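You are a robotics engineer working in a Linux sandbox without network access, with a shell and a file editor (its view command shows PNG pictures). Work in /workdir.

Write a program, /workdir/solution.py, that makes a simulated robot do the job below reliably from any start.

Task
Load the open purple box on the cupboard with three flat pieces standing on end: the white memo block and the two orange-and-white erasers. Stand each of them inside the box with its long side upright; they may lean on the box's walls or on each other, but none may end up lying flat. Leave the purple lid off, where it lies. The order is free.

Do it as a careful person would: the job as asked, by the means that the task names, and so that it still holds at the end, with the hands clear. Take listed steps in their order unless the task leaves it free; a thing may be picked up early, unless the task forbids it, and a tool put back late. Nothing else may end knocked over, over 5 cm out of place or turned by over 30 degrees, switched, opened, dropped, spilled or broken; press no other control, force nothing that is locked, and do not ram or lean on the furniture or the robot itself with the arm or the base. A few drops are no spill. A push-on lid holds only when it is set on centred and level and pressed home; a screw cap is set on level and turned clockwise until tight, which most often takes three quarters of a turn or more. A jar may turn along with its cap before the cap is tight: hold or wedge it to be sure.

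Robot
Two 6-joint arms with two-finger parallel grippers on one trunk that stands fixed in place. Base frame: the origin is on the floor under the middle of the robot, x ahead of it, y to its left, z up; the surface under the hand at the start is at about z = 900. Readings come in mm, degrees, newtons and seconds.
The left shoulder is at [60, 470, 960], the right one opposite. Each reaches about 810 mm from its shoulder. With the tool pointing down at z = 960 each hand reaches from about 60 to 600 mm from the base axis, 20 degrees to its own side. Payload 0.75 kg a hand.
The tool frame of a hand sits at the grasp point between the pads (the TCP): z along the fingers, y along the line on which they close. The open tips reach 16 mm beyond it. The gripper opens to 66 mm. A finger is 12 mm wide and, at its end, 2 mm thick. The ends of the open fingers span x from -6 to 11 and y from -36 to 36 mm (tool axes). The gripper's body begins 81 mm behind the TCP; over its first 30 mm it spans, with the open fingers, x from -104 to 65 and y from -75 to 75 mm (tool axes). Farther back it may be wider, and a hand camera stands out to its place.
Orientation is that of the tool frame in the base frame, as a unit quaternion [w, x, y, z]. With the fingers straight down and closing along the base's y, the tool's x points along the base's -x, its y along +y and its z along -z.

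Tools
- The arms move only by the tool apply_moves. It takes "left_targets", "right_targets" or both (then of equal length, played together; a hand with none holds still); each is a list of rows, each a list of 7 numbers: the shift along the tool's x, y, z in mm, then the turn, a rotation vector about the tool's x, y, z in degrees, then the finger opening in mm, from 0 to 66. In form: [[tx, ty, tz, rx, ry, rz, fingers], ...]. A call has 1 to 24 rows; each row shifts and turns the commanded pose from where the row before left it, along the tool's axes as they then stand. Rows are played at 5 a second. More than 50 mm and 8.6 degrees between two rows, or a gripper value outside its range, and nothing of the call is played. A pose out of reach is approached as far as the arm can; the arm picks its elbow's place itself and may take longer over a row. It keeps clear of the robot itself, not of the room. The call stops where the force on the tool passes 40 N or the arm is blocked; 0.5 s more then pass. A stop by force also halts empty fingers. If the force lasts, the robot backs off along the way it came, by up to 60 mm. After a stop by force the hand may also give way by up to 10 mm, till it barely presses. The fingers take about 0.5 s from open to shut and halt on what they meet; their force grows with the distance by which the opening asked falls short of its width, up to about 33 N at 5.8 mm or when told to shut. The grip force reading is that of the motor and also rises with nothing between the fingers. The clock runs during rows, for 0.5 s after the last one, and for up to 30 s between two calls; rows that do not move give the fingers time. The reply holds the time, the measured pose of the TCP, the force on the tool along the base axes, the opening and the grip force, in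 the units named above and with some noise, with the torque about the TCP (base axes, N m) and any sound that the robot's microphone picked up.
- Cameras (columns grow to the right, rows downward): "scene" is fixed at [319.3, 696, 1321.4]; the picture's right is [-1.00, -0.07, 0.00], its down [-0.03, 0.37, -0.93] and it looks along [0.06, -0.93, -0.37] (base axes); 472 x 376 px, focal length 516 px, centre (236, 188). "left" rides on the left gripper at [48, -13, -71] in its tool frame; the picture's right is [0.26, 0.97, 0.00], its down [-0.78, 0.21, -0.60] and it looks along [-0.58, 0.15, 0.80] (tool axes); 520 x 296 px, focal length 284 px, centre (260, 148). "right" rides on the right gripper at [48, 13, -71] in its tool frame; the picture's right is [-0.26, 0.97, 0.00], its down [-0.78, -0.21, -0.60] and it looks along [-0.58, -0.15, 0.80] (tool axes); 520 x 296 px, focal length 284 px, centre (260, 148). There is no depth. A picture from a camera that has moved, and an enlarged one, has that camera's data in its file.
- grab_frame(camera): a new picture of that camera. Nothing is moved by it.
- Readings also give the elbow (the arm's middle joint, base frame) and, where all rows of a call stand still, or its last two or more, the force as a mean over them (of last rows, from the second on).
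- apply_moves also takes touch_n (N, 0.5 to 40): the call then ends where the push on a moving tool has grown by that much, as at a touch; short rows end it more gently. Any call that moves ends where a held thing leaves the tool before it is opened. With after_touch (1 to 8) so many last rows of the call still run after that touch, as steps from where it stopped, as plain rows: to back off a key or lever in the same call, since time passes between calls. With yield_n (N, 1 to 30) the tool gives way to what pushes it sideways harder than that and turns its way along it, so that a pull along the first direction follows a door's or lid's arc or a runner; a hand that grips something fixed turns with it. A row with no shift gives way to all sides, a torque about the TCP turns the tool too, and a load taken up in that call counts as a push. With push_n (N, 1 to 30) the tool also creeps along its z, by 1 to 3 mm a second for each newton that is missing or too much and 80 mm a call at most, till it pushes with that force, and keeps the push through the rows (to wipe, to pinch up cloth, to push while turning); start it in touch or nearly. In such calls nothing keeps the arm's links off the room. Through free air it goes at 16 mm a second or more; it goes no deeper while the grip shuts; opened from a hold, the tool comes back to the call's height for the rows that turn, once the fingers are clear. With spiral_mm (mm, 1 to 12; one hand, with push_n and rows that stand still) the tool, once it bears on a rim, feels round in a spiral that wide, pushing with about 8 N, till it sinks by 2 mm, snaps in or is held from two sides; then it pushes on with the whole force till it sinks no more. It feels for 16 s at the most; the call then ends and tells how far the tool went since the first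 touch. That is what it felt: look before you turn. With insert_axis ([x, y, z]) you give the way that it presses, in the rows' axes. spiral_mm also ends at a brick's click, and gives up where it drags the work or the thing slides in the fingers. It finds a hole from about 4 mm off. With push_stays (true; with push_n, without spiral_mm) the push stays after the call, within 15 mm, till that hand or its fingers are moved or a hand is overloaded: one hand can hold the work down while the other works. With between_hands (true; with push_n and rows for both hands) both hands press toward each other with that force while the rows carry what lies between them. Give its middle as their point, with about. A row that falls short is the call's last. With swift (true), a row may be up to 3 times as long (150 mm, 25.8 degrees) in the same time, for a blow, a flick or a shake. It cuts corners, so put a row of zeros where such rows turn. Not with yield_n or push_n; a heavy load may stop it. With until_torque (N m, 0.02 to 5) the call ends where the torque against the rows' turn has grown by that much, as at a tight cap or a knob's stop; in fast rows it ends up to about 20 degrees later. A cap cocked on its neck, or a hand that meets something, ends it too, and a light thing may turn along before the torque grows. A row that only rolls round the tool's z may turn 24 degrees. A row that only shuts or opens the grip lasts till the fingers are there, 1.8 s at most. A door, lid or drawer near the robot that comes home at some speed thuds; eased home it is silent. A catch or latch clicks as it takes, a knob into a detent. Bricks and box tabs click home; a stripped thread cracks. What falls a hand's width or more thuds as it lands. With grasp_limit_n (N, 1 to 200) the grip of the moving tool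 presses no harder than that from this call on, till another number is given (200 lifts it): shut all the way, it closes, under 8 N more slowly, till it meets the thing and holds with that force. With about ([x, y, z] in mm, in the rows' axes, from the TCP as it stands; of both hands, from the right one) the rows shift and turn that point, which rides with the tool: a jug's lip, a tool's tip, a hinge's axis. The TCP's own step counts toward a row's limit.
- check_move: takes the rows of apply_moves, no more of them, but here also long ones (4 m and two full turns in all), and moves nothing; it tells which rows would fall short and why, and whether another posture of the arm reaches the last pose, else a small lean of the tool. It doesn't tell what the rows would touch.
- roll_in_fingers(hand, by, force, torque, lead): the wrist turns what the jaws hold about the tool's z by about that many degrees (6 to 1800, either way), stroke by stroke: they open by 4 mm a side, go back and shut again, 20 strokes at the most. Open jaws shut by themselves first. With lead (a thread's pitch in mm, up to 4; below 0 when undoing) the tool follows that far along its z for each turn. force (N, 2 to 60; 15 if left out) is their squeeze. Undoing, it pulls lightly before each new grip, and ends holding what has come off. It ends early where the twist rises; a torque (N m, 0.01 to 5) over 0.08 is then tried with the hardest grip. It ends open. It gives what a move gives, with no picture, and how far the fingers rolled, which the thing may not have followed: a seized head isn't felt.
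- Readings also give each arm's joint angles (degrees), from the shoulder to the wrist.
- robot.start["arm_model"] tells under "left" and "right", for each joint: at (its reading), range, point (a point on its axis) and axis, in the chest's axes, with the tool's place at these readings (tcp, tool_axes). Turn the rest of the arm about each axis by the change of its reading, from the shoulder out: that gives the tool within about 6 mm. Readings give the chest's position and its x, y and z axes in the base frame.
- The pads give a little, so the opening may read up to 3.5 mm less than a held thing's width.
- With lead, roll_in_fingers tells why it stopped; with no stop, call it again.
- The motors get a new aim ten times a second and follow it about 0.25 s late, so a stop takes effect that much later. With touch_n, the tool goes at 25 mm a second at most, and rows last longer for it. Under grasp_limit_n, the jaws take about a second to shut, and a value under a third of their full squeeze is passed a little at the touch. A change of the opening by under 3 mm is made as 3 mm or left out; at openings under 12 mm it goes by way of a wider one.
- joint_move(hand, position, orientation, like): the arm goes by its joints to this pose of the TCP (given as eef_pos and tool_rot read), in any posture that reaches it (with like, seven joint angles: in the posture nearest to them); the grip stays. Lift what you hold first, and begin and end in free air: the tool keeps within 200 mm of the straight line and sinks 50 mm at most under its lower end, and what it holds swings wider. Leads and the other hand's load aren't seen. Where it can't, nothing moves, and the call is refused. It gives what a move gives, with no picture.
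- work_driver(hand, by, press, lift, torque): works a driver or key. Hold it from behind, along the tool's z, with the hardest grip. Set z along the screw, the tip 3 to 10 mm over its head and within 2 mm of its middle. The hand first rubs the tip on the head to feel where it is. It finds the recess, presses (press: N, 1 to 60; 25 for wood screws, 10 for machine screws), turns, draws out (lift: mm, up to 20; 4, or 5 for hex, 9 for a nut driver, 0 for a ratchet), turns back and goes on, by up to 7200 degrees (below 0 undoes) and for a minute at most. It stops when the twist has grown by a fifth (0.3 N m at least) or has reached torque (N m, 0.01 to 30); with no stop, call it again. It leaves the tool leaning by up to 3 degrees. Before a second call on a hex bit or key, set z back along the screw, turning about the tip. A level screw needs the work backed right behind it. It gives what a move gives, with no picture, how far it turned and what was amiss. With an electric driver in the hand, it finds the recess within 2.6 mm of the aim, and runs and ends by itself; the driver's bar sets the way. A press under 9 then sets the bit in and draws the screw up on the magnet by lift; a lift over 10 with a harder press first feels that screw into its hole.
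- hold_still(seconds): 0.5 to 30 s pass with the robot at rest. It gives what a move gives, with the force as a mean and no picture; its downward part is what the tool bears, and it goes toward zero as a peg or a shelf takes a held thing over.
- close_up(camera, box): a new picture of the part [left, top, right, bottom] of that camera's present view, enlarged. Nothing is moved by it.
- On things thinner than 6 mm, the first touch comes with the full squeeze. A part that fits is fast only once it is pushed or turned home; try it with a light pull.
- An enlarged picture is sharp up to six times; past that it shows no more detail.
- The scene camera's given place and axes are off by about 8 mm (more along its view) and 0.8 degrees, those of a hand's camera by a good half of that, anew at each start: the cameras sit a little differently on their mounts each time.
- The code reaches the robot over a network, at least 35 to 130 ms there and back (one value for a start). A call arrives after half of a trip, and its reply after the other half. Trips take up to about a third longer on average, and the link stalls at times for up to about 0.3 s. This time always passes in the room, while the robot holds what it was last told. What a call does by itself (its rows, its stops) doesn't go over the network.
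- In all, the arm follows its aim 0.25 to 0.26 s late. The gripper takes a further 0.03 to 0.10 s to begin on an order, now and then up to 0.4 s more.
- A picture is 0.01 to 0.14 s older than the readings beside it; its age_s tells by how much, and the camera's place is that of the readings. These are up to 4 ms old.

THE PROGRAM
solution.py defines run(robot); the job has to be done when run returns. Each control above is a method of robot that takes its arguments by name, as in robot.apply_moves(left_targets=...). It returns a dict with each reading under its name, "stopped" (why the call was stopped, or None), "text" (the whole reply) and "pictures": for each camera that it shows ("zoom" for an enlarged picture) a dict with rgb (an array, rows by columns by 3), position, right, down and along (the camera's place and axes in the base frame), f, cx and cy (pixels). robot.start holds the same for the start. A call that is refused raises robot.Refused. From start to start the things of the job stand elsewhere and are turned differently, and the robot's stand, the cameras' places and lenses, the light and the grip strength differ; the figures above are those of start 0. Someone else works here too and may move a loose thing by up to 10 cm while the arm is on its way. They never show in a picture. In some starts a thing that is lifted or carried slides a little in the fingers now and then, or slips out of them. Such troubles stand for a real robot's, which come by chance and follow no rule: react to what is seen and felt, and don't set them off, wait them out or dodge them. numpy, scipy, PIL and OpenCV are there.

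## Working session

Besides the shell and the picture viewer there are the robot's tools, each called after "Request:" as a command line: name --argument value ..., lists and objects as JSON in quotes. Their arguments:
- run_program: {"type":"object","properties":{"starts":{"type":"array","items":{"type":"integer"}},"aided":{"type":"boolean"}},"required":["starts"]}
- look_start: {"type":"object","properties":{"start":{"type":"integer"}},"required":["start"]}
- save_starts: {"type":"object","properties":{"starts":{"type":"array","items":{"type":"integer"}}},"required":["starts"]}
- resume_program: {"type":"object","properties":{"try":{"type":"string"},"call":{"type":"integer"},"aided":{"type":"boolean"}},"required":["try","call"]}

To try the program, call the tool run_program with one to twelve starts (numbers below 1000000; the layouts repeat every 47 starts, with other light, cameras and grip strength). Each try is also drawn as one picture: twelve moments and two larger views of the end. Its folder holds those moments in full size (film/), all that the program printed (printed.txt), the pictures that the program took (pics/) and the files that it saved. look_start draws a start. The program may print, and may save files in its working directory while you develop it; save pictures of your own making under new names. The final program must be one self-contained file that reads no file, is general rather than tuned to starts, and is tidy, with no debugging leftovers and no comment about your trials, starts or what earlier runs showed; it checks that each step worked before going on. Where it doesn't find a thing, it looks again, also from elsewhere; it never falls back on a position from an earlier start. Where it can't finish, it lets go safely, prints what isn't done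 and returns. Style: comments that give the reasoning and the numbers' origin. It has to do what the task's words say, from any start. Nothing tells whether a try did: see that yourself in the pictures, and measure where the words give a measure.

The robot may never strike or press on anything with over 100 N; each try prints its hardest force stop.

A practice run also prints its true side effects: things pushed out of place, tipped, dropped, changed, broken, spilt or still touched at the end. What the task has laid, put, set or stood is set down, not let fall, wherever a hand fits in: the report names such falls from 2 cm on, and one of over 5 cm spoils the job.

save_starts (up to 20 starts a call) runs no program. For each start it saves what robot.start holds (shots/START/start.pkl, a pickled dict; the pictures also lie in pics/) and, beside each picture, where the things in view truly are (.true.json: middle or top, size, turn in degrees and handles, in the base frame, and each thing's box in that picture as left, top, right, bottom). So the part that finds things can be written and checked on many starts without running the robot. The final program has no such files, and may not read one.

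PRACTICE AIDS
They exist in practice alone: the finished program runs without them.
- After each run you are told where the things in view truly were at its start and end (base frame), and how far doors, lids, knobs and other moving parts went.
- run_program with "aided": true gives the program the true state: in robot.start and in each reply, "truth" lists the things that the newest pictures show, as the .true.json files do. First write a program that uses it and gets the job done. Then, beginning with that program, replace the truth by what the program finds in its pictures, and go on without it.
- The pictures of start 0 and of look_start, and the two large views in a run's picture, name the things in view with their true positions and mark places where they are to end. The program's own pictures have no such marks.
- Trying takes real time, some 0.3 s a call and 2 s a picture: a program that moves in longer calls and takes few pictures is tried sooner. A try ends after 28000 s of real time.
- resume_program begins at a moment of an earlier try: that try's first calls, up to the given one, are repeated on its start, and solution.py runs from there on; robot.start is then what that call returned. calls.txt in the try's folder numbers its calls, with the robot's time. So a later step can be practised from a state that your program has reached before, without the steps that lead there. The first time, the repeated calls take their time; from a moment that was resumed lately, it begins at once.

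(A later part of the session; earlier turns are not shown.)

```bash
cd /workdir && cat dev/vis.py && cat dev/ffit.py && cat summ.py && python3 summ.py
```

```text
from kin import *
import cv2, itertools
def ring(a,b,r,n=4):
    t=np.linspace(0,np.pi/2,n); P=[]
    for k,(sx,sy) in enumerate([(1,1),(-1,1),(-1,-1),(1,-1)]):
        P.append(np.c_[sx*(a/2-r)+r*np.cos(t+k*np.pi/2),sy*(b/2-r)+r*np.sin(t+k*np.pi/2)])
    return np.vstack(P)
def layer(P,z): return np.c_[P,np.full(len(P),z)]
def memo(p=(82,58,14)): return np.array(list(itertools.product([-.5,.5],repeat=3)))*p
def box(p=(100,102,59,100,102,7,3)):
    a,b,h,a2,b2,r,f=p
    return np.vstack([layer(ring(a,b,r),h-29.5),layer(ring(a2,b2,r),f-29.5),layer(ring(a2-.6*f,b2-.6*f,r-.3*f),.3*f-29.5),layer(ring(a2-2*f,b2-2*f,max(r-f,.1)),-29.5)])
def eraser(p=(62,21.4,11.4,1.8,22,12,1,-29,11)):
    l,w,t,r,W,Tk,R,s0,s1=p; L=[]
    for s in(-1,1):
        for a in(0,45,90):
            i=r*(1-np.cos(a*D)); L.append(layer(ring(w-2*i,t-2*i,r-i+1e-3,3),s*(l/2-r+r*np.sin(a*D))))
    L+= [layer(ring(W,Tk,R,3),s0),layer(ring(W,Tk,R,3),s1)]
    return np.vstack(L)[:,[2,0,1]]
def ramp(x,a,b): return np.clip((x-a)/(b-a),0,1)
class Pic:
    def __init__(s,p,cast=None):
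        s.p=p; s.f=p['f']; s.c=np.array([p['cx'],p['cy']])-.5; s.C=campose(p)
        U,_,V=np.linalg.svd(s.C[:3,:3]); s.C[:3,:3]=U@V
        s.im=p['rgb'].astype(np.float32); s.H,s.W=s.im.shape[:2]
        g=cv2.GaussianBlur(s.im,(0,0),.8); L=np.log(g+4); a=L[...,0]-L[...,1]; b=L[...,2]-L[...,1]; v=g.max(2)
        k=(a>.04)&(a<.33)&(b<-.18)&(b>-.55)&(v>50)
        s.wood=np.median(v[k]) if k.sum()>500 else 100.
        if cast is None: cast=np.array([np.median(a[k])-.16,np.median(b[k])+.33]) if k.sum()>500 else np.zeros(2)
        s.cast=cast; a=a-cast[0]; b=b-cast[1]; s.a,s.b,s.v=a,b,v/s.wood
        lit=ramp(s.v,.36,.5)
        s.white=(ramp(b-a,-.42,-.1)*ramp(a+b,.4,.15)*lit).astype(np.float32)
        s.orange=(ramp(a-b,.75,1.3)*ramp(a,.25,.45)).astype(np.float32)
        s.purple=(ramp(a+b,.0,.4)*ramp(b,-.15,.1)).astype(np.float32)
        s.dark=((1-lit)*(1-s.orange)*(1-s.purple)).astype(np.float32)
        s.score={'memo':s.white,'box':s.purple,'eraser':np.minimum(s.white+s.orange,1),'sleeve':s.orange}
    def proj(s,X): return X[...,:2]/X[...,2:]*s.f+s.c
def app(M,X): return X@M[:3,:3].T+M[:3,3]
def samp(im,u): return cv2.remap(im,u[...,0].astype(np.float32),u[...,1].astype(np.float32),cv2.INTER_LINEAR,borderMode=cv2.BORDER_REPLICATE)
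def outline(pic,X,step=4):
    u=pic.proj(X); h=cv2.convexHull(u.astype(np.float32),returnPoints=False).ravel(); A=u[h]; B=np.roll(A,-1,0); e=B-A; l=np.linalg.norm(e,axis=1); cs=np.r_[0,np.cumsum(l)]
    t=np.arange(step/2,cs[-1],step); i=np.searchsorted(cs,t,'right')-1; fr=(t-cs[i])/l[i]
    n=np.c_[e[:,1],-e[:,0]]/l[:,None]
    if np.sum(n*(A-A.mean(0)))<0: n=-n
    Xa,Xb=X[h][i],np.roll(X[h],-1,0)[i]; w=(fr/Xb[:,2]/((1-fr)/Xa[:,2]+fr/Xb[:,2]))[:,None]
    return Xa*(1-w)+Xb*w,n[i]
def edges(pic,score,X,n,r):
    u=pic.proj(X); W=3; t=np.arange(-r-W,r+W+1.); P=u[:,None]+n[:,None]*t[None,:,None]
    S=samp(score,P); cs=np.c_[np.zeros(len(S)),np.cumsum(S,1)]; k=np.arange(W,len(t)-W)
    resp=((cs[:,k]-cs[:,k-W])-(cs[:,k+W+1]-cs[:,k+1]))/W
    j=np.argmax(resp*(1-.3*(t[k]/(r+.1))**2),1); good=resp[np.arange(len(j)),j]>.4; e=u+n*t[k][j][:,None]
    tt=np.arange(-3.5,3.6,.5)
    for it in range(2):
        P=e[:,None]+n[:,None]*tt[None,:,None]; c=samp(pic.im,P); ci=c[:,:3].mean(1); co=c[:,-3:].mean(1); d=ci-co; dd=(d*d).sum(1)+1e-6
        f=np.clip(((c[:,2:-2]-co[:,None])*d[:,None]).sum(2)/dd[:,None],-.2,1.2)
        e=e+n*np.clip((f.mean(1)-.5)*5.5,-1.5,1.5)[:,None]
    good&=(dd>80)&(samp(pic.dark,e[:,None]+n[:,None]*np.array([2,3.5,5])[None,:,None]).mean(1)<.5)
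    good&=(e[:,0]>4)&(e[:,0]<pic.W-5)&(e[:,1]>4)&(e[:,1]<pic.H-5)
    return e,good
def jac(pic,X,n,c):
    g=np.c_[n*pic.f/X[:,2:],-(n*X[:,:2]).sum(1)*pic.f/X[:,2]**2]
    return np.c_[g,np.cross(X-c,g)*D]
def bump(Z,d): return T(Rv(d[3:])@Z[:3,:3],Z[:3,3]+d[:3])
def diff(Z,Z0): return np.r_[Z[:3,3]-Z0[:3,3],rv(Z[:3,:3]@Z0[:3,:3].T)]
def coarse(pic,kind,V,Z,rng):
    u=pic.proj(app(Z,V)); h=cv2.convexHull(u.astype(np.float32))[:,0]; lo=np.floor(h.min(0)).astype(int)-8; hi=np.ceil(h.max(0)).astype(int)+8
    m=np.zeros((hi-lo)[::-1],np.uint8); cv2.fillConvexPoly(m,np.round(h-lo).astype(np.int32),1)
    t=2*m.astype(np.float32)-cv2.dilate(m,np.ones((13,13),np.uint8))
    S=(2*pic.score[kind]-1)*(1-pic.dark); pad=2000 if min(lo)<-300 else 600
    S=cv2.copyMakeBorder(S,pad,pad,pad,pad,cv2.BORDER_CONSTANT,value=0); sub=S[pad+lo[1]-rng:pad+hi[1]+rng,pad+lo[0]-rng:pad+hi[0]+rng]
    c=cv2.matchTemplate(sub,t,cv2.TM_CCORR); y,x=np.unravel_index(np.argmax(c),c.shape)
    a=Z[:3,3]/Z[2,3]; b=a+np.r_[x-rng,y-rng,0]/pic.f; a/=np.linalg.norm(a); b/=np.linalg.norm(b)
    return T(Rv(np.cross(a,b)/D))@Z, c.max()/m.sum()
def fit(pic,kind,V,Z0,rs=(10,10,6,4,3,2,2),sig=(15,15,15,4,4,4)):
    Z=Z0.copy(); P=np.diag(1/np.array(sig,float)**2)
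    for r in rs:
        X,n=outline(pic,app(Z,V)); e,g=edges(pic,pic.score[kind],X,n,r); tot=len(g); X,n,e=X[g],n[g],e[g]
        if len(X)<10: return None
        Xo=app(inv(Z),X)
        for it in range(3):
            X=app(Z,Xo); res=((e-pic.proj(X))*n).sum(1); J=jac(pic,X,n,Z[:3,3]); s=max(.35,r/5); w=1/(1+(res/s)**2)/.3**2*min(1,20/len(X))
            L=J.T@(J*w[:,None]); d=np.linalg.solve(L+P,J.T@(w*res)-P@diff(Z,Z0)); Z=bump(Z,d)
    return dict(Z=Z,L=L,e=e,res=res,frac=(np.abs(res)<1).sum()/tot,rms=np.sqrt(np.mean(res[np.abs(res)<1]**2)))
def draw(pic,V,Z,e=None,sc=2,im=None,col=(0,255,0)):
    if im is None: im=cv2.resize((255*(pic.im[:,:,::-1]/255)**.8).astype(np.uint8),None,fx=sc,fy=sc,interpolation=cv2.INTER_CUBIC)
    h=cv2.convexHull(((pic.proj(app(Z,V))+.5)*sc-.5).astype(np.float32)); cv2.polylines(im,[np.round(h*16).astype(np.int32)],True,col,1,cv2.LINE_AA,4)
    if e is not None:
        for x in (e+.5)*sc-.5: cv2.circle(im,tuple(np.round(x).astype(int)),1,(0,0,255),-1)
    return im
def truthpose(t):
    if t['name']=='memo block': return 'memo',T(Rz(t['yaw']+90),t['centre'])
    return {'eraser':'eraser','slot box':'box'}[t['name']],T(Rz(t['yaw']),t['centre'])
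def nominal(h):
    s=SIDE[h]; R=np.array([[.2566*s,.9665,0],[-.7754,.2059*s,-.597],[-.577,.1532*s,.8022]]).T; U,_,V=np.linalg.svd(R); return T(U@V,[48.1,-12.9*s,-71.4])
def finger(sg,o):
    return np.array([(x,sg*(o/2+y),z) for z,xs,ys in[(16,(-1.05,8.9),(0,1.8)),(-30,(-17.2,18.1),(4.3,21.9)),(-50,(-24.2,22.1),(6.2,30.6))] for x in xs for y in ys])
def hide(pic,mount,o):
    m=np.zeros((pic.H,pic.W),np.uint8); Z=inv(mount)
    for sg in(-1,1):
        cv2.fillConvexPoly(m,cv2.convexHull(np.round(pic.proj(app(Z,finger(sg,o)))).astype(np.int32)),1)
    pic.dark=cv2.dilate(m,np.ones((5,5),np.uint8)).astype(np.float32)
    lit=ramp(pic.v,.15,.28)
    pic.white=(ramp(pic.b-pic.a,-.5,-.2)*ramp(pic.a+pic.b,.45,.2)*lit).astype(np.float32)
    pic.score.update(memo=pic.white,eraser=np.minimum(pic.white+pic.orange,1))
def sdist(u,e):
    A=cv2.convexHull(u.astype(np.float32),returnPoints=False).ravel(); A=u[A]; d=np.roll(A,-1,0)-A; n=np.c_[d[:,1],-d[:,0]]/np.linalg.norm(d,axis=1)[:,None]
    if np.sum(n*(A-A.mean(0)))<0: n=-n
    return (e@n.T-(n*A).sum(1)).max(1)
from vis import *
import os
from scipy.optimize import least_squares
def nominal(h):
    s=SIDE[h]; R=np.array([[.2566*s,.9665,0],[-.7754,.2059*s,-.597],[-.577,.1532*s,.8022]]).T; U,_,V=np.linalg.svd(R); return T(U@V,[48.1,-12.9*s,-71.4])
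def finger(sg,o,p):
    xc,w0,w1,t0,t1,e,si,xs=p; V=[]
    for sx in(-1,1):
        V+=[(xc+sx*w0,sg*(o/2+e),16),(xc+sx*w0,sg*(o/2+e+t0),16),(xc+xs+sx*w1,sg*(o/2+e+si),-30),(xc+xs+sx*w1,sg*(o/2+e+t1),-30)]
    return np.array(V)
P0=np.array([2.5,5.5,16,2,20,0,0,0.])
sets=[]
for run in ['004_start0','004_start11','004_start13']:
    L=pickle.load(open(f'../runs/{run}/log.pkl','rb'))
    for h in SIDE: sets.append((run,h,[(Pic(l['pic']),l['state'][h+'_opening']) for l in L if l['tag']=='fingers' and l['cam']==h]))
for s in sorted(int(x) for x in os.listdir('../shots')):
    d=pickle.load(open(f'../shots/{s}/start.pkl','rb'))
    for h in SIDE: sets.append((s,h,[(Pic(d['pictures'][h]),d[h+'_opening'])]))
for _,_,ps in sets:
    for pic,o in ps:
        pic.fing=ramp(pic.v,.62,.38).astype(np.float32); pic.dark=pic.dark*0
def meas(h,ps,m,p,r):
    out=[]; Z=inv(bump(nominal(h),m))
    for pic,o in ps:
        for sg in(-1,1):
            X,n=outline(pic,app(Z,finger(sg,o,p))); k=app(inv(Z),X)[:,2]>-18; X,n=X[k],n[k]; e,g=edges(pic,pic.fing,X,n,r); out.append((pic,o,sg,e[g]))
    return out
def sdist(u,e):
    A=cv2.convexHull(u.astype(np.float32),returnPoints=False).ravel(); A=u[A]; d=np.roll(A,-1,0)-A; n=np.c_[d[:,1],-d[:,0]]/np.linalg.norm(d,axis=1)[:,None]
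    if np.sum(n*(A-A.mean(0)))<0: n=-n
    return (e@n.T-(n*A).sum(1)).max(1)
def res(h,ms,m,p):
    Z=inv(bump(nominal(h),m)); return np.concatenate([sdist(pic.proj(app(Z,finger(sg,o,p))),e) for pic,o,sg,e in ms if len(e)])
M=np.zeros((len(sets),6)); p=P0.copy(); sig=np.array([3,3,3,.5,.5,.5])
for it,r in enumerate([25,20,12,8,5,3,3,2]):
    H=np.zeros((8,8)); g=np.zeros(8); keep=[]
    for i,(nm,h,ps) in enumerate(sets):
        ms=meas(h,ps,M[i],p,r); r0=res(h,ms,M[i],p); w=1/(1+(r0/max(.4,r/4))**2)/.3**2*.1/max(1,r/3)**2
        Jm=np.array([(res(h,ms,M[i]+1e-3*e,p)-r0)/1e-3 for e in np.eye(6)]).T; Jp=np.array([(res(h,ms,M[i],p+1e-3*e)-r0)/1e-3 for e in np.eye(8)]).T
        A=Jm.T@(Jm*w[:,None])+np.diag(1/sig**2); B=Jm.T@(Jp*w[:,None]); a=-Jm.T@(w*r0)-M[i]/sig**2
        H+=Jp.T@(Jp*w[:,None])-B.T@np.linalg.solve(A,B); g+=-Jp.T@(w*r0)-B.T@np.linalg.solve(A,a); keep.append((A,B,a,np.median(np.abs(r0))))
    dp=np.linalg.solve(H+np.eye(8)*.1,g); p+=dp
    for i,(A,B,a,_) in enumerate(keep): M[i]+=np.linalg.solve(A,a-B@dp)
    print(np.round(p,2),np.median([k[3] for k in keep]))
for i,(nm,h,ps) in enumerate(sets): print(nm,h,np.round(M[i],2),round(keep[i][3],2))
print(M.mean(0),M.std(0))
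pickle.dump({(nm,h):bump(nominal(h),M[i]) for i,(nm,h,ps) in enumerate(sets)},open('mounts.pkl','wb'))
import json,glob,os,pickle
for s in sorted(int(x) for x in os.listdir('shots')):
    t=json.load(open(f'shots/{s}/pics/000_scene.true.json'))
    d=pickle.load(open(f'shots/{s}/start.pkl','rb'))
    print(s, 'L',d['left_eef_pos'],'R',d['right_eef_pos'],'scene',d['pictures']['scene']['position'],d['pictures']['scene']['along'], d['pictures']['scene']['f'], d['pictures']['left']['f'])
    for th in t['things']:
        print('    ',th['name'],th['centre'],th['size'],th['yaw'],th['tilt'],th['foot_top_z'], 'box' in th)
0 L [273.4, 97.1, 1089.5] R [273.3, -98.9, 1090.0] scene [ 319.3  696.  1321.4] [ 0.0643 -0.9265 -0.3707] 516.5 283.8
     memo block [479.0, 24.0, 907.0] [58.0, 82.0, 14.0] 42.0 0 [900.0, 914.0] True
     eraser [353.0, 144.0, 906.0] [62.0, 22.0, 12.0] 24.0 0 [900.0, 912.0] True
     eraser [429.0, -72.0, 906.0] [62.0, 22.0, 12.0] 106.0 0 [900.0, 912.0] True
     slot box [540.0, -116.0, 929.0] [100.0, 102.0, 59.0] 82.0 0 [900.0, 959.0] True
     slotted lid [580.0, -240.0, 904.0] [100.0, 102.0, 8.0] 0.0 0 [900.0, 908.0] False
     notebook [580.0, 330.0, 906.0] [155.0, 210.0, 13.0] 90.0 0 [900.0, 913.0] False
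1 L [300.2, 188.4, 1091.0] R [265.8, -117.4, 1089.8] scene [ 510.2 -720.7 1282.8] [-0.1738  0.9324 -0.3169] 516.2 283.8
     memo block [627.0, 185.0, 907.0] [58.0, 82.0, 14.0] 126.0 0 [900.0, 914.0] True
     eraser [310.0, 53.0, 906.0] [62.0, 22.0, 12.0] 89.0 0 [900.0, 912.0] True
     eraser [455.0, -31.0, 906.0] [62.0, 22.0, 12.0] 36.0 0 [900.0, 912.0] True
     slotted lid [580.0, -190.0, 904.0] [100.0, 102.0, 8.0] 0.0 0 [900.0, 908.0] True
     notebook [580.0, 380.0, 906.0] [155.0, 210.0, 13.0] 90.0 0 [900.0, 913.0] True
     slot box [621.0, -45.0, 929.0] [100.0, 102.0, 59.0] -141.0 0 [900.0, 959.0] True
     book [543.0, 526.0, 1017.0] [32.0, 160.0, 235.0] -90.0 0 [900.0, 1135.0] True
     glue stick [380.0, 600.0, 948.0] [25.0, 24.0, 97.0] 0.0 0 [900.0, 997.0] True
3 L [311.9, 168.7, 1089.9] R [280.4, -75.1, 1088.9] scene [  65.8  734.2 1212.6] [ 0.4786 -0.8554 -0.1983] 516.5 283.8
     memo block [572.0, 106.0, 907.0] [58.0, 82.0, 14.0] -72.0 0 [900.0, 914.0] True
     eraser [481.0, 172.0, 906.0] [62.0, 22.0, 12.0] 134.0 0 [900.0, 912.0] True
     eraser [347.0, -57.0, 906.0] [62.0, 22.0, 12.0] 134.0 0 [900.0, 912.0] True
     slot box [576.0, -11.0, 929.0] [100.0, 102.0, 59.0] 169.0 0 [900.0, 959.0] True
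     slotted lid [580.0, -190.0, 904.0] [100.0, 102.0, 8.0] 0.0 0 [900.0, 908.0] True
     notebook [580.0, 380.0, 906.0] [155.0, 210.0, 13.0] 90.0 0 [900.0, 913.0] True
     book [543.0, 526.0, 1017.0] [32.0, 160.0, 235.0] -90.0 0 [900.0, 1135.0] False
4 L [267.2, 114.1, 1121.3] R [281.5, -70.0, 1089.1] scene [ 214.3  755.  1368.6] [ 0.3178 -0.8777 -0.3585] 488.9 283.8
     memo block [701.0, 161.0, 907.0] [58.0, 82.0, 14.0] 58.0 0 [900.0, 914.0] True
     eraser [433.0, 63.0, 906.0] [62.0, 22.0, 12.0] 173.0 0 [900.0, 912.0] True
     eraser [445.0, -32.0, 906.0] [62.0, 22.0, 12.0] 88.0 0 [900.0, 912.0] True
     slot box [639.0, 8.0, 929.0] [100.0, 102.0, 59.0] 46.0 0 [900.0, 959.0] True
     slotted lid [630.0, -240.0, 904.0] [100.0, 102.0, 8.0] 0.0 0 [900.0, 908.0] True
6 L [284.8, 210.9, 1142.2] R [300.6, -470.0, 1157.5] scene [ -15.5  752.7 1251.5] [ 0.4977 -0.8241 -0.2705] 440.5 283.8
     memo block [613.0, 254.0, 907.0] [58.0, 82.0, 14.0] 153.0 0 [900.0, 914.0] True
     eraser [461.0, 275.0, 906.0] [62.0, 22.0, 12.0] -37.0 0 [900.0, 912.0] True
     eraser [338.0, -12.0, 906.0] [62.0, 22.0, 12.0] 99.0 0 [900.0, 912.0] True
     slot box [499.0, 42.0, 929.0] [100.0, 102.0, 59.0] 9.0 0 [900.0, 959.0] True
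     notebook [580.0, 430.0, 906.0] [155.0, 210.0, 13.0] 90.0 0 [900.0, 913.0] True
7 L [371.7, 273.8, 1090.8] R [279.4, -77.0, 1089.1] scene [ 150.7  806.2 1223.8] [ 0.2292 -0.9478 -0.2218] 516.5 283.8
     memo block [433.0, 196.0, 907.0] [58.0, 82.0, 14.0] 160.0 0 [900.0, 914.0] True
     eraser [329.0, 132.0, 906.0] [62.0, 22.0, 12.0] 19.0 0 [900.0, 912.0] True
     eraser [362.0, 8.0, 906.0] [62.0, 22.0, 12.0] -106.0 0 [900.0, 912.0] True
     notebook [580.0, 430.0, 906.0] [155.0, 210.0, 13.0] 90.0 0 [900.0, 913.0] True
     slot box [544.0, 50.0, 929.0] [100.0, 102.0, 59.0] -63.0 0 [900.0, 959.0] True
     book [543.0, 576.0, 1017.0] [32.0, 160.0, 235.0] -90.0 0 [900.0, 1135.0] False
     slotted lid [580.0, -140.0, 904.0] [100.0, 102.0, 8.0] 0.0 0 [900.0, 908.0] True
     book [543.0, 613.0, 1017.0] [32.0, 160.0, 235.0] -90.0 0 [900.0, 1135.0] False
8 L [377.9, 323.0, 1090.8] R [289.5, -22.4, 1088.9] scene [ 523.6 -605.2 1241.5] [-0.2046  0.9454 -0.2535] 470.0 283.8
     memo block [602.0, 280.0, 907.0] [58.0, 82.0, 14.0] -180.0 0 [900.0, 914.0] True
     eraser [402.0, 119.0, 906.0] [62.0, 22.0, 12.0] -102.0 0 [900.0, 912.0] True
     eraser [345.0, 78.0, 906.0] [62.0, 22.0, 12.0] -53.0 0 [900.0, 912.0] True
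     notebook [580.0, 480.0, 906.0] [155.0, 210.0, 13.0] 90.0 0 [900.0, 913.0] True
     slotted lid [580.0, -90.0, 904.0] [100.0, 102.0, 8.0] 0.0 0 [900.0, 908.0] True
     book [543.0, 626.0, 1017.0] [32.0, 160.0, 235.0] -90.0 0 [900.0, 1135.0] True
     book [543.0, 663.0, 1017.0] [32.0, 160.0, 235.0] -90.0 0 [900.0, 1135.0] True
     slot box [640.0, 99.0, 929.0] [100.0, 102.0, 59.0] 53.0 0 [900.0, 959.0] True
     glue stick [380.0, 700.0, 948.0] [25.0, 24.0, 97.0] 0.0 0 [900.0, 997.0] True
     book [543.0, 700.0, 1017.0] [32.0, 160.0, 235.0] -90.0 0 [900.0, 1135.0] True
9 L [293.9, 750.4, 1076.9] R [284.3, -57.0, 1088.6] scene [-290.6  896.6 1237. ] [ 0.7595 -0.6289 -0.1665] 428.7 283.8
     memo block [561.0, 195.0, 907.0] [58.0, 82.0, 14.0] -107.0 0 [900.0, 914.0] True
     eraser [409.0, 162.0, 906.0] [62.0, 22.0, 12.0] -124.0 0 [900.0, 912.0] True
     eraser [511.0, -184.0, 906.0] [62.0, 22.0, 12.0] -17.0 0 [900.0, 912.0] True
     glue stick [430.0, 650.0, 948.0] [25.0, 24.0, 97.0] 0.0 0 [900.0, 997.0] True
     book [593.0, 650.0, 1017.0] [32.0, 160.0, 235.0] -90.0 0 [900.0, 1135.0] True
     book [593.0, 613.0, 1017.0] [32.0, 160.0, 235.0] -90.0 0 [900.0, 1135.0] True
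     book [593.0, 576.0, 1017.0] [32.0, 160.0, 235.0] -90.0 0 [900.0, 1135.0] True
     slot box [560.0, 88.0, 929.0] [100.0, 102.0, 59.0] -93.0 0 [900.0, 959.0] True
     slotted lid [630.0, -140.0, 904.0] [100.0, 102.0, 8.0] 0.0 0 [900.0, 908.0] True
10 L [312.9, 732.8, 1076.0] R [264.5, -118.7, 1131.3] scene [ 373.6 -604.2 1431.9] [-0.019   0.8362 -0.5481] 456.2 283.8
     memo block [628.0, 239.0, 907.0] [58.0, 82.0, 14.0] 43.0 0 [900.0, 914.0] True
     eraser [392.0, 10.0, 906.0] [62.0, 22.0, 12.0] -116.0 0 [900.0, 912.0] True
     eraser [455.0, -172.0, 906.0] [62.0, 22.0, 12.0] -20.0 0 [900.0, 912.0] True
     glue stick [380.0, 650.0, 948.0] [25.0, 24.0, 97.0] 0.0 0 [900.0, 997.0] True
     book [543.0, 650.0, 1017.0] [32.0, 160.0, 235.0] -90.0 0 [900.0, 1135.0] True
     book [543.0, 613.0, 1017.0] [32.0, 160.0, 235.0] -90.0 0 [900.0, 1135.0] True
     book [543.0, 576.0, 1017.0] [32.0, 160.0, 235.0] -90.0 0 [900.0, 1135.0] True
     slot box [509.0, 33.0, 929.0] [100.0, 102.0, 59.0] 19.0 0 [900.0, 959.0] True
     slotted lid [580.0, -140.0, 904.0] [100.0, 102.0, 8.0] 0.0 0 [900.0, 908.0] True
     notebook [580.0, 430.0, 906.0] [155.0, 210.0, 13.0] 90.0 0 [900.0, 913.0] True
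11 L [298.0, 191.9, 1090.8] R [275.0, -93.5, 1090.0] scene [ 552.6 -667.3 1183.2] [-0.2708  0.9439 -0.1887] 516.5 283.8
     memo block [543.0, 164.0, 907.0] [58.0, 82.0, 14.0] -100.0 0 [900.0, 914.0] True
     eraser [411.0, 102.0, 906.0] [62.0, 22.0, 12.0] 141.0 0 [900.0, 912.0] True
     eraser [373.0, 9.0, 906.0] [62.0, 22.0, 12.0] -117.0 0 [900.0, 912.0] True
     slot box [561.0, -46.0, 929.0] [100.0, 102.0, 59.0] 73.0 0 [900.0, 959.0] True
     slotted lid [580.0, -190.0, 904.0] [100.0, 102.0, 8.0] 0.0 0 [900.0, 908.0] True
     notebook [580.0, 380.0, 906.0] [155.0, 210.0, 13.0] 90.0 0 [900.0, 913.0] True
     book [543.0, 526.0, 1017.0] [32.0, 160.0, 235.0] -90.0 0 [900.0, 1135.0] True
     glue stick [380.0, 600.0, 948.0] [25.0, 24.0, 97.0] 0.0 0 [900.0, 997.0] True
     book [543.0, 563.0, 1017.0] [32.0, 160.0, 235.0] -90.0 0 [900.0, 1135.0] True
12 L [374.3, 283.2, 1090.8] R [300.7, -470.1, 1158.1] scene [-386.7  467.8 1225.3] [ 0.8377 -0.5079 -0.2008] 453.1 283.8
     memo block [633.0, 289.0, 907.0] [58.0, 82.0, 14.0] 102.0 0 [900.0, 914.0] True
     eraser [327.0, 211.0, 906.0] [62.0, 22.0, 12.0] 91.0 0 [900.0, 912.0] True
     eraser [394.0, 46.0, 906.0] [62.0, 22.0, 12.0] -164.0 0 [900.0, 912.0] True
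     slot box [633.0, 139.0, 929.0] [100.0, 102.0, 59.0] 173.0 0 [900.0, 959.0] True
     slotted lid [580.0, 10.0, 904.0] [100.0, 102.0, 8.0] 0.0 0 [900.0, 908.0] True
     notebook [580.0, 580.0, 906.0] [155.0, 210.0, 13.0] 90.0 0 [900.0, 913.0] False
13 L [313.1, 166.3, 1090.7] R [273.6, -96.5, 1122.6] scene [  63.7  739.8 1252.2] [ 0.5002 -0.8325 -0.2382] 516.5 283.8
     memo block [619.0, 121.0, 907.0] [58.0, 82.0, 14.0] 3.0 0 [900.0, 914.0] True
     eraser [526.0, 188.0, 906.0] [62.0, 22.0, 12.0] -8.0 0 [900.0, 912.0] True
     eraser [341.0, -67.0, 906.0] [62.0, 22.0, 12.0] -126.0 0 [900.0, 912.0] True
     slot box [557.0, -22.0, 929.0] [100.0, 102.0, 59.0] 48.0 0 [900.0, 959.0] True
     slotted lid [580.0, -190.0, 904.0] [100.0, 102.0, 8.0] 0.0 0 [900.0, 908.0] True
     notebook [580.0, 380.0, 906.0] [155.0, 210.0, 13.0] 90.0 0 [900.0, 913.0] True
     book [543.0, 526.0, 1017.0] [32.0, 160.0, 235.0] -90.0 0 [900.0, 1135.0] False
15 L [311.8, 169.1, 1090.6] R [278.0, -84.6, 1089.5] scene [ 370.8 -608.9 1380.6] [-0.0274  0.8932 -0.4488] 505.4 283.8
     memo block [533.0, 240.0, 907.0] [58.0, 82.0, 14.0] 148.0 0 [900.0, 914.0] True
     eraser [536.0, 143.0, 906.0] [62.0, 22.0, 12.0] 27.0 0 [900.0, 912.0] True
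     eraser [388.0, -55.0, 906.0] [62.0, 22.0, 12.0] 112.0 0 [900.0, 912.0] True
     slot box [590.0, 28.0, 929.0] [100.0, 102.0, 59.0] -107.0 0 [900.0, 959.0] True
     slotted lid [580.0, -190.0, 904.0] [100.0, 102.0, 8.0] 0.0 0 [900.0, 908.0] True
     notebook [580.0, 380.0, 906.0] [155.0, 210.0, 13.0] 90.0 0 [900.0, 913.0] True
     book [543.0, 526.0, 1017.0] [32.0, 160.0, 235.0] -90.0 0 [900.0, 1135.0] True
16 L [358.6, 680.2, 1076.7] R [300.6, -187.3, 1113.6] scene [ 606.2 -945.2 1530.7] [-0.1816  0.8575 -0.4814] 516.5 283.8
     memo block [474.0, 80.0, 907.0] [58.0, 82.0, 14.0] -68.0 0 [900.0, 914.0] True
     eraser [376.0, -69.0, 906.0] [62.0, 22.0, 12.0] -45.0 0 [900.0, 912.0] True
     eraser [553.0, -156.0, 906.0] [62.0, 22.0, 12.0] -167.0 0 [900.0, 912.0] True
     glue stick [380.0, 500.0, 948.0] [25.0, 24.0, 97.0] 0.0 0 [900.0, 997.0] True
     book [543.0, 500.0, 1017.0] [32.0, 160.0, 235.0] -90.0 0 [900.0, 1135.0] True
     book [543.0, 463.0, 1017.0] [32.0, 160.0, 235.0] -90.0 0 [900.0, 1135.0] True
     book [543.0, 426.0, 1017.0] [32.0, 160.0, 235.0] -90.0 0 [900.0, 1135.0] True
     slotted lid [580.0, -290.0, 904.0] [100.0, 102.0, 8.0] 0.0 0 [900.0, 908.0] True
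     slot box [661.0, -133.0, 929.0] [100.0, 102.0, 59.0] -167.0 0 [900.0, 959.0] True
17 L [308.7, 174.3, 1090.3] R [280.3, -74.8, 1089.8] scene [ 623.1  696.6 1352.7] [-0.3088 -0.8514 -0.4239] 500.7 283.8
     memo block [407.0, 183.0, 907.0] [58.0, 82.0, 14.0] -78.0 0 [900.0, 914.0] True
     eraser [506.0, 168.0, 906.0] [62.0, 22.0, 12.0] 45.0 0 [900.0, 912.0] True
     eraser [398.0, -224.0, 906.0] [62.0, 22.0, 12.0] 94.0 0 [900.0, 912.0] True
     slotted lid [580.0, -190.0, 904.0] [100.0, 102.0, 8.0] 0.0 0 [900.0, 908.0] True
     slot box [617.0, -23.0, 929.0] [100.0, 102.0, 59.0] 148.0 0 [900.0, 959.0] True
     notebook [580.0, 380.0, 906.0] [155.0, 210.0, 13.0] 90.0 0 [900.0, 913.0] False
     book [543.0, 526.0, 1017.0] [32.0, 160.0, 235.0] -90.0 0 [900.0, 1135.0] True
18 L [274.0, 95.6, 1089.6] R [271.3, -100.2, 1089.6] scene [ 228.5  735.3 1271.7] [ 0.2263 -0.9329 -0.2803] 516.5 283.8
     memo block [402.0, 85.0, 907.0] [58.0, 82.0, 14.0] -93.0 0 [900.0, 914.0] True
     eraser [513.0, 149.0, 906.0] [62.0, 22.0, 12.0] -23.0 0 [900.0, 912.0] True
     eraser [385.0, -143.0, 906.0] [62.0, 22.0, 12.0] -149.0 0 [900.0, 912.0] True
     slotted lid [580.0, -240.0, 904.0] [100.0, 102.0, 8.0] 0.0 0 [900.0, 908.0] True
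     notebook [580.0, 330.0, 906.0] [155.0, 210.0, 13.0] 90.0 0 [900.0, 913.0] True
     slot box [681.0, -62.0, 929.0] [100.0, 102.0, 59.0] 61.0 0 [900.0, 959.0] True
19 L [327.3, 260.8, 1127.4] R [287.8, -37.6, 1088.8] scene [ 576.7  830.9 1383.5] [-0.2106 -0.8713 -0.4432] 516.5 283.8
     memo block [646.0, 206.0, 907.0] [58.0, 82.0, 14.0] -45.0 0 [900.0, 914.0] True
     eraser [339.0, 197.0, 906.0] [62.0, 22.0, 12.0] -63.0 0 [900.0, 912.0] True
     eraser [341.0, 58.0, 906.0] [62.0, 22.0, 12.0] 118.0 0 [900.0, 912.0] True
     slot box [491.0, 78.0, 929.0] [100.0, 102.0, 59.0] -1.0 0 [900.0, 959.0] True
     slotted lid [580.0, -90.0, 904.0] [100.0, 102.0, 8.0] 0.0 0 [900.0, 908.0] True
     notebook [580.0, 480.0, 906.0] [155.0, 210.0, 13.0] 90.0 0 [900.0, 913.0] False
     book [543.0, 626.0, 1017.0] [32.0, 160.0, 235.0] -90.0 0 [900.0, 1135.0] True
```

View /workdir/start0/pics/000_scene.png

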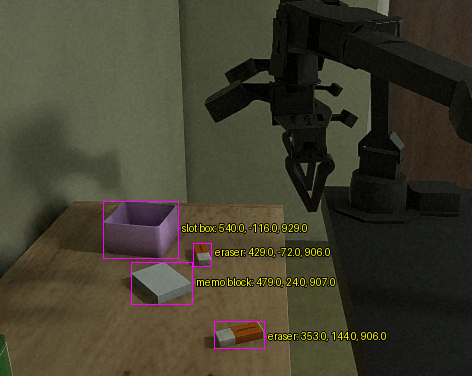

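View /workdir/start0/pics/000_left.png

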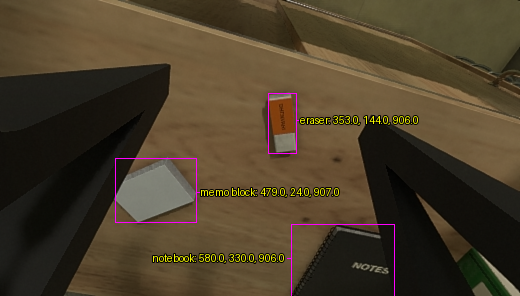

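```bash
cd /workdir && cat dev/fit2.py dev/emod.py solution.py; ls pics; cat runs/004_start0/calls.txt | head -30
```

```text
from vis import *
import sys,glob
mounts=pickle.load(open('mounts.pkl','rb'))
FN={'memo':memo,'box':box,'eraser':eraser}
PP={'memo':np.array([82,58,14.]),'box':np.array([100,102,59,100,102,7,3.]),'eraser':np.array([62,21.4,11.4,1.8,22,12,1,-29,11.])}
SG={'memo':np.array([.001,1,1.]),'box':np.array([.001,1,1,2,2,3,2.]),'eraser':np.array([.001,1,1,1,1,1,.5,1,2])}
runs=sys.argv[1:]
for rnd in range(3):
  out=[]; acc={k:[np.diag(1/SG[k]**2),np.zeros(len(SG[k]))] for k in PP}
  for run in runs:
    L=pickle.load(open(f'../runs/{run}/log.pkl','rb')); ims=[]
    for l in L:
        if l['tag']=='fingers' or l['cam']=='scene': continue
        kind,O=truthpose(l['tag']); V=FN[kind](PP[kind]); h=l['cam']
        if l['zoom'] is None:
            pic=Pic(l['pic']); cast=pic.cast; hide(pic,mounts[run,h],66)
            Tt=pic.C@inv(nominal(h)); hd=np.arctan2(*(Tt[:3,3]-sh(h))[1::-1])/D; Tt[:3,:3]=Rv(Rz(hd)@[0,3,0])@Tt[:3,:3]
            Z,sc=coarse(pic,kind,V,inv(Tt@mounts[run,h])@O,40)
        else:
            pic=Pic(l['pic'],cast); hide(pic,mounts[run,h],66); Z=last
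        f=fit(pic,kind,V,Z,sig=(10,10,10,2,2,2))
        if f is None: print('fail'); last=Z; continue
        last=f['Z']; Tr=pic.C@inv(nominal(h)); Tt=O@inv(f['Z'])@inv(mounts[run,h]); E=diff(Tt,Tr)
        if l['zoom'] is not None:
            ims.append(draw(pic,V,f['Z'],f['e'],1)[:296,:472])
            if f['frac']>.5:
                R=lambda d,p: sdist(pic.proj(app(bump(f['Z'],d),FN[kind](p))),f['e']); r0=R(np.zeros(6),PP[kind]); w=1/(1+(r0/.7)**2)
                Jm=np.array([(R(1e-2*e,PP[kind])-r0)/1e-2 for e in np.eye(6)]).T; Jp=np.array([(R(np.zeros(6),PP[kind]+1e-2*e)-r0)/1e-2 for e in np.eye(len(PP[kind]))]).T
                A=Jm.T@(Jm*w[:,None])+np.eye(6)*.01; B=Jm.T@(Jp*w[:,None]); acc[kind][0]+=Jp.T@(Jp*w[:,None])-B.T@np.linalg.solve(A,B); acc[kind][1]+=-Jp.T@(w*r0)+B.T@np.linalg.solve(A,Jm.T@(w*r0))
            if rnd==2: print(run,h,kind,'frac %.2f rms %.2f'%(f['frac'],f['rms']),np.round(E,1),np.round(canon(h,l['state'][h+'_joint angles'])))
        out.append(dict(run=run,cam=h,kind=kind,O=O,C=pic.C,zoom=l['zoom'] is not None,state=l['state'],cmd=l['cmd'],fit=f,Tr=Tr,Tt=Tt))
    ims=ims[:24]; cv2.imwrite(f'../pics/fit_{run}.png',np.vstack([np.hstack(ims[i:i+4]) for i in range(0,24,4)]))
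  for k in PP: PP[k]=PP[k]+np.linalg.solve(*acc[k]); print(k,np.round(PP[k],2))
pickle.dump(out,open('fits.pkl','wb'))
from vis import *
from scipy.optimize import least_squares
import sys
F=[f for f in pickle.load(open('fits.pkl','rb')) if f['zoom'] and f['kind']!='eraser' and f['fit']['frac']>.45]
mounts=pickle.load(open('mounts.pkl','rb'))
def grav(h,q):
    M,P,A=fk(h,q,True); e=P[2]; w=P[3]; f=(w-e)/300
    ms=[(.8,sh(h)+(e-sh(h))*.7,1),(.32,e+f*100,2),(.41,e+f*250,3),(.12,w+M[:3,2]*47,4),(.42,app(M,np.array([-34,0,-106.])),5),(.17,app(M,np.array([0,0,-45.])),5)]
    t=np.zeros(6)
    for m,c,l in ms:
        for j in range(l+1): t[j]+=np.cross((c-P[j])/1000,[0,0,-9.81*m])@A[j]
    return t
names={'off':6,'tool':3,'toolr':3,'base':6,'flex':6,'bg':6,'bm':6,'scale':6}
sig={'off':2,'tool':10,'toolr':2,'base':[8,8,8,1,1,1],'flex':[1,1,1,3,3,3],'bg':1,'bm':1,'scale':.02}
def true(h,f,p):
    q=f['q']+p['off']+p['flex']*f['g']+p['bg']*np.tanh(f['g']/.05)+p['bm']*f['s']+p['scale']*(f['q']-[0,25,65,0,60,0])
    M=fk(h,q)@T(Rv(p['toolr']),p['tool']); B=T(np.eye(3),sh(h))
    return B@T(Rv(p['base'][3:]),p['base'][:3])@inv(B)@M
for f in F:
    h=f['cam']; f['q']=ik(h,f['Tr']); f['g']=grav(h,f['q']); f['s']=np.tanh((f['q']-ik(h,f['cmd'][h]))/.1)
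    w,V=np.linalg.eigh(f['fit']['L']); Cv=V@np.diag(1/np.maximum(w,1e-4))@V.T+np.diag([.3,.3,.5,.2,.2,.2])**2; f['W']=np.linalg.cholesky(np.linalg.inv(Cv)).T
for use in [['off'],['off','tool'],['off','tool','flex'],['off','flex','bg'],['off','tool','flex','bg'],['off','tool','flex','bm'],['off','tool','flex','scale'],['off','tool','flex','toolr'],['off','base','flex'],['off','tool','flex','base']]:
  print('==',use)
  for run in ['004_start0','004_start11','004_start13']:
    for h in SIDE:
        fs=[f for f in F if f['run']==run and f['cam']==h]
        def unpack(x):
            p={k:np.zeros(n) for k,n in names.items()}; i=6
            for k in use: p[k]=x[i:i+names[k]]*sig[k]; i+=names[k]
            return p
        def errs(x):
            p=unpack(x); out=[]
            for f in fs:
                o=x[:3] if f['kind']=='box' else x[3:6]
                out.append(diff(f['fit']['Z'],inv(true(h,f,p)@mounts[run,h])@bump(f['O'],np.array([o[0],o[1],0,0,0,o[2]])*.4)))
            return np.array(out)
        def r(x): return np.r_[np.concatenate([f['W']@e for f,e in zip(fs,errs(x))]),x]
        s=least_squares(r,np.zeros(6+sum(names[k] for k in use)),loss='soft_l1',f_scale=2,max_nfev=15); p=unpack(s.x)
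        print(run[4:],h,'cost %.0f'%s.cost,np.round(np.sqrt((errs(s.x)**2).mean(0)),1),' '.join(k+str(np.round(p[k],2 if k!='scale' else 3)) for k in use))
import sys; sys.path.insert(0,'/workdir/dev')
from kin import *
def run(robot):
    g=Rig(robot); rec=[]; h='left'
    g.jm('right',tool([250,-420,1130],0,0))
    def note(tag): rec.append((tag,ik(h,g.cmd[h]),ik(h,g.pose(h)),g.last[h+'_ft_force'],g.last['time_s'])); g.err(h,tag)
    for name,M in [('near',tool([380,150,1010],-20,40)),('mid',tool([520,100,1030],-10,50,180)),('far',tool([640,60,1030],-20,55,180))]:
        g.jm(h,M); note(name+' jm')
        for d in [(0,0,-6),(0,0,6),(0,0,-6)]:
            for i in range(6):
                M=g.cmd[h].copy(); M[:3,3]+=d; g.line(h,M); note(name+str(d))
        for d in [(-5,4,0),(5,-4,0)]:
            for i in range(4):
                M=g.cmd[h].copy(); M[:3,3]+=d; g.line(h,M); note(name+str(d))
        for i in range(2): g.upd(robot.hold_still(seconds=3)); note(name+' hold')
    g.jm(h,tool([400,260,990],-20,30)); g.line(h,g.cmd[h],opening=22,hold=2); note('above')
    for tn,st in [(4,2),(4,1),(2,1)]:
        M=g.cmd[h].copy(); M[2,3]=945; g.line(h,M); note('pre')
        A=g.cmd[h]; d=A[:3,:3].T@[0,0,-st]
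        for k in range(3):
            r=g.upd(robot.apply_moves(left_targets=[[*map(float,d),0,0,0,22]]*24,touch_n=tn)); print(r['text'][:700])
            if r['stopped']: break
        g.line(h,g.cmd[h]); print('after zero row',g.last['left_eef_pos'],g.last['left_ft_force'])
        g.jm(h,tool([400,260,990],-20,30))
    pickle.dump(rec,open('rec.pkl','wb'))
fit_004_start0.png
fit_004_start11.png
fit_004_start13.png
m1.png
m2.png
m3.png
t.png
1 0.1 s close_up
2 0.2 s close_up
3 0.3 s close_up
4 0.4 s close_up
5 2.0 s joint_move
6 3.5 s joint_move
7 5.6 s joint_move
8 6.7 s hold_still
9 6.8 s grab_frame
10 6.9 s close_up
11 8.3 s joint_move
12 9.4 s hold_still
13 9.6 s grab_frame
14 9.7 s close_up
15 11.0 s joint_move
16 12.1 s hold_still
17 12.2 s grab_frame
18 12.3 s close_up
19 13.7 s joint_move
20 14.8 s hold_still
21 14.8 s grab_frame
22 15.0 s close_up
23 17.6 s joint_move
24 18.7 s hold_still
25 18.9 s grab_frame
26 18.9 s close_up
27 19.9 s joint_move
28 21.0 s hold_still
29 21.1 s grab_frame
30 21.2 s close_up
```

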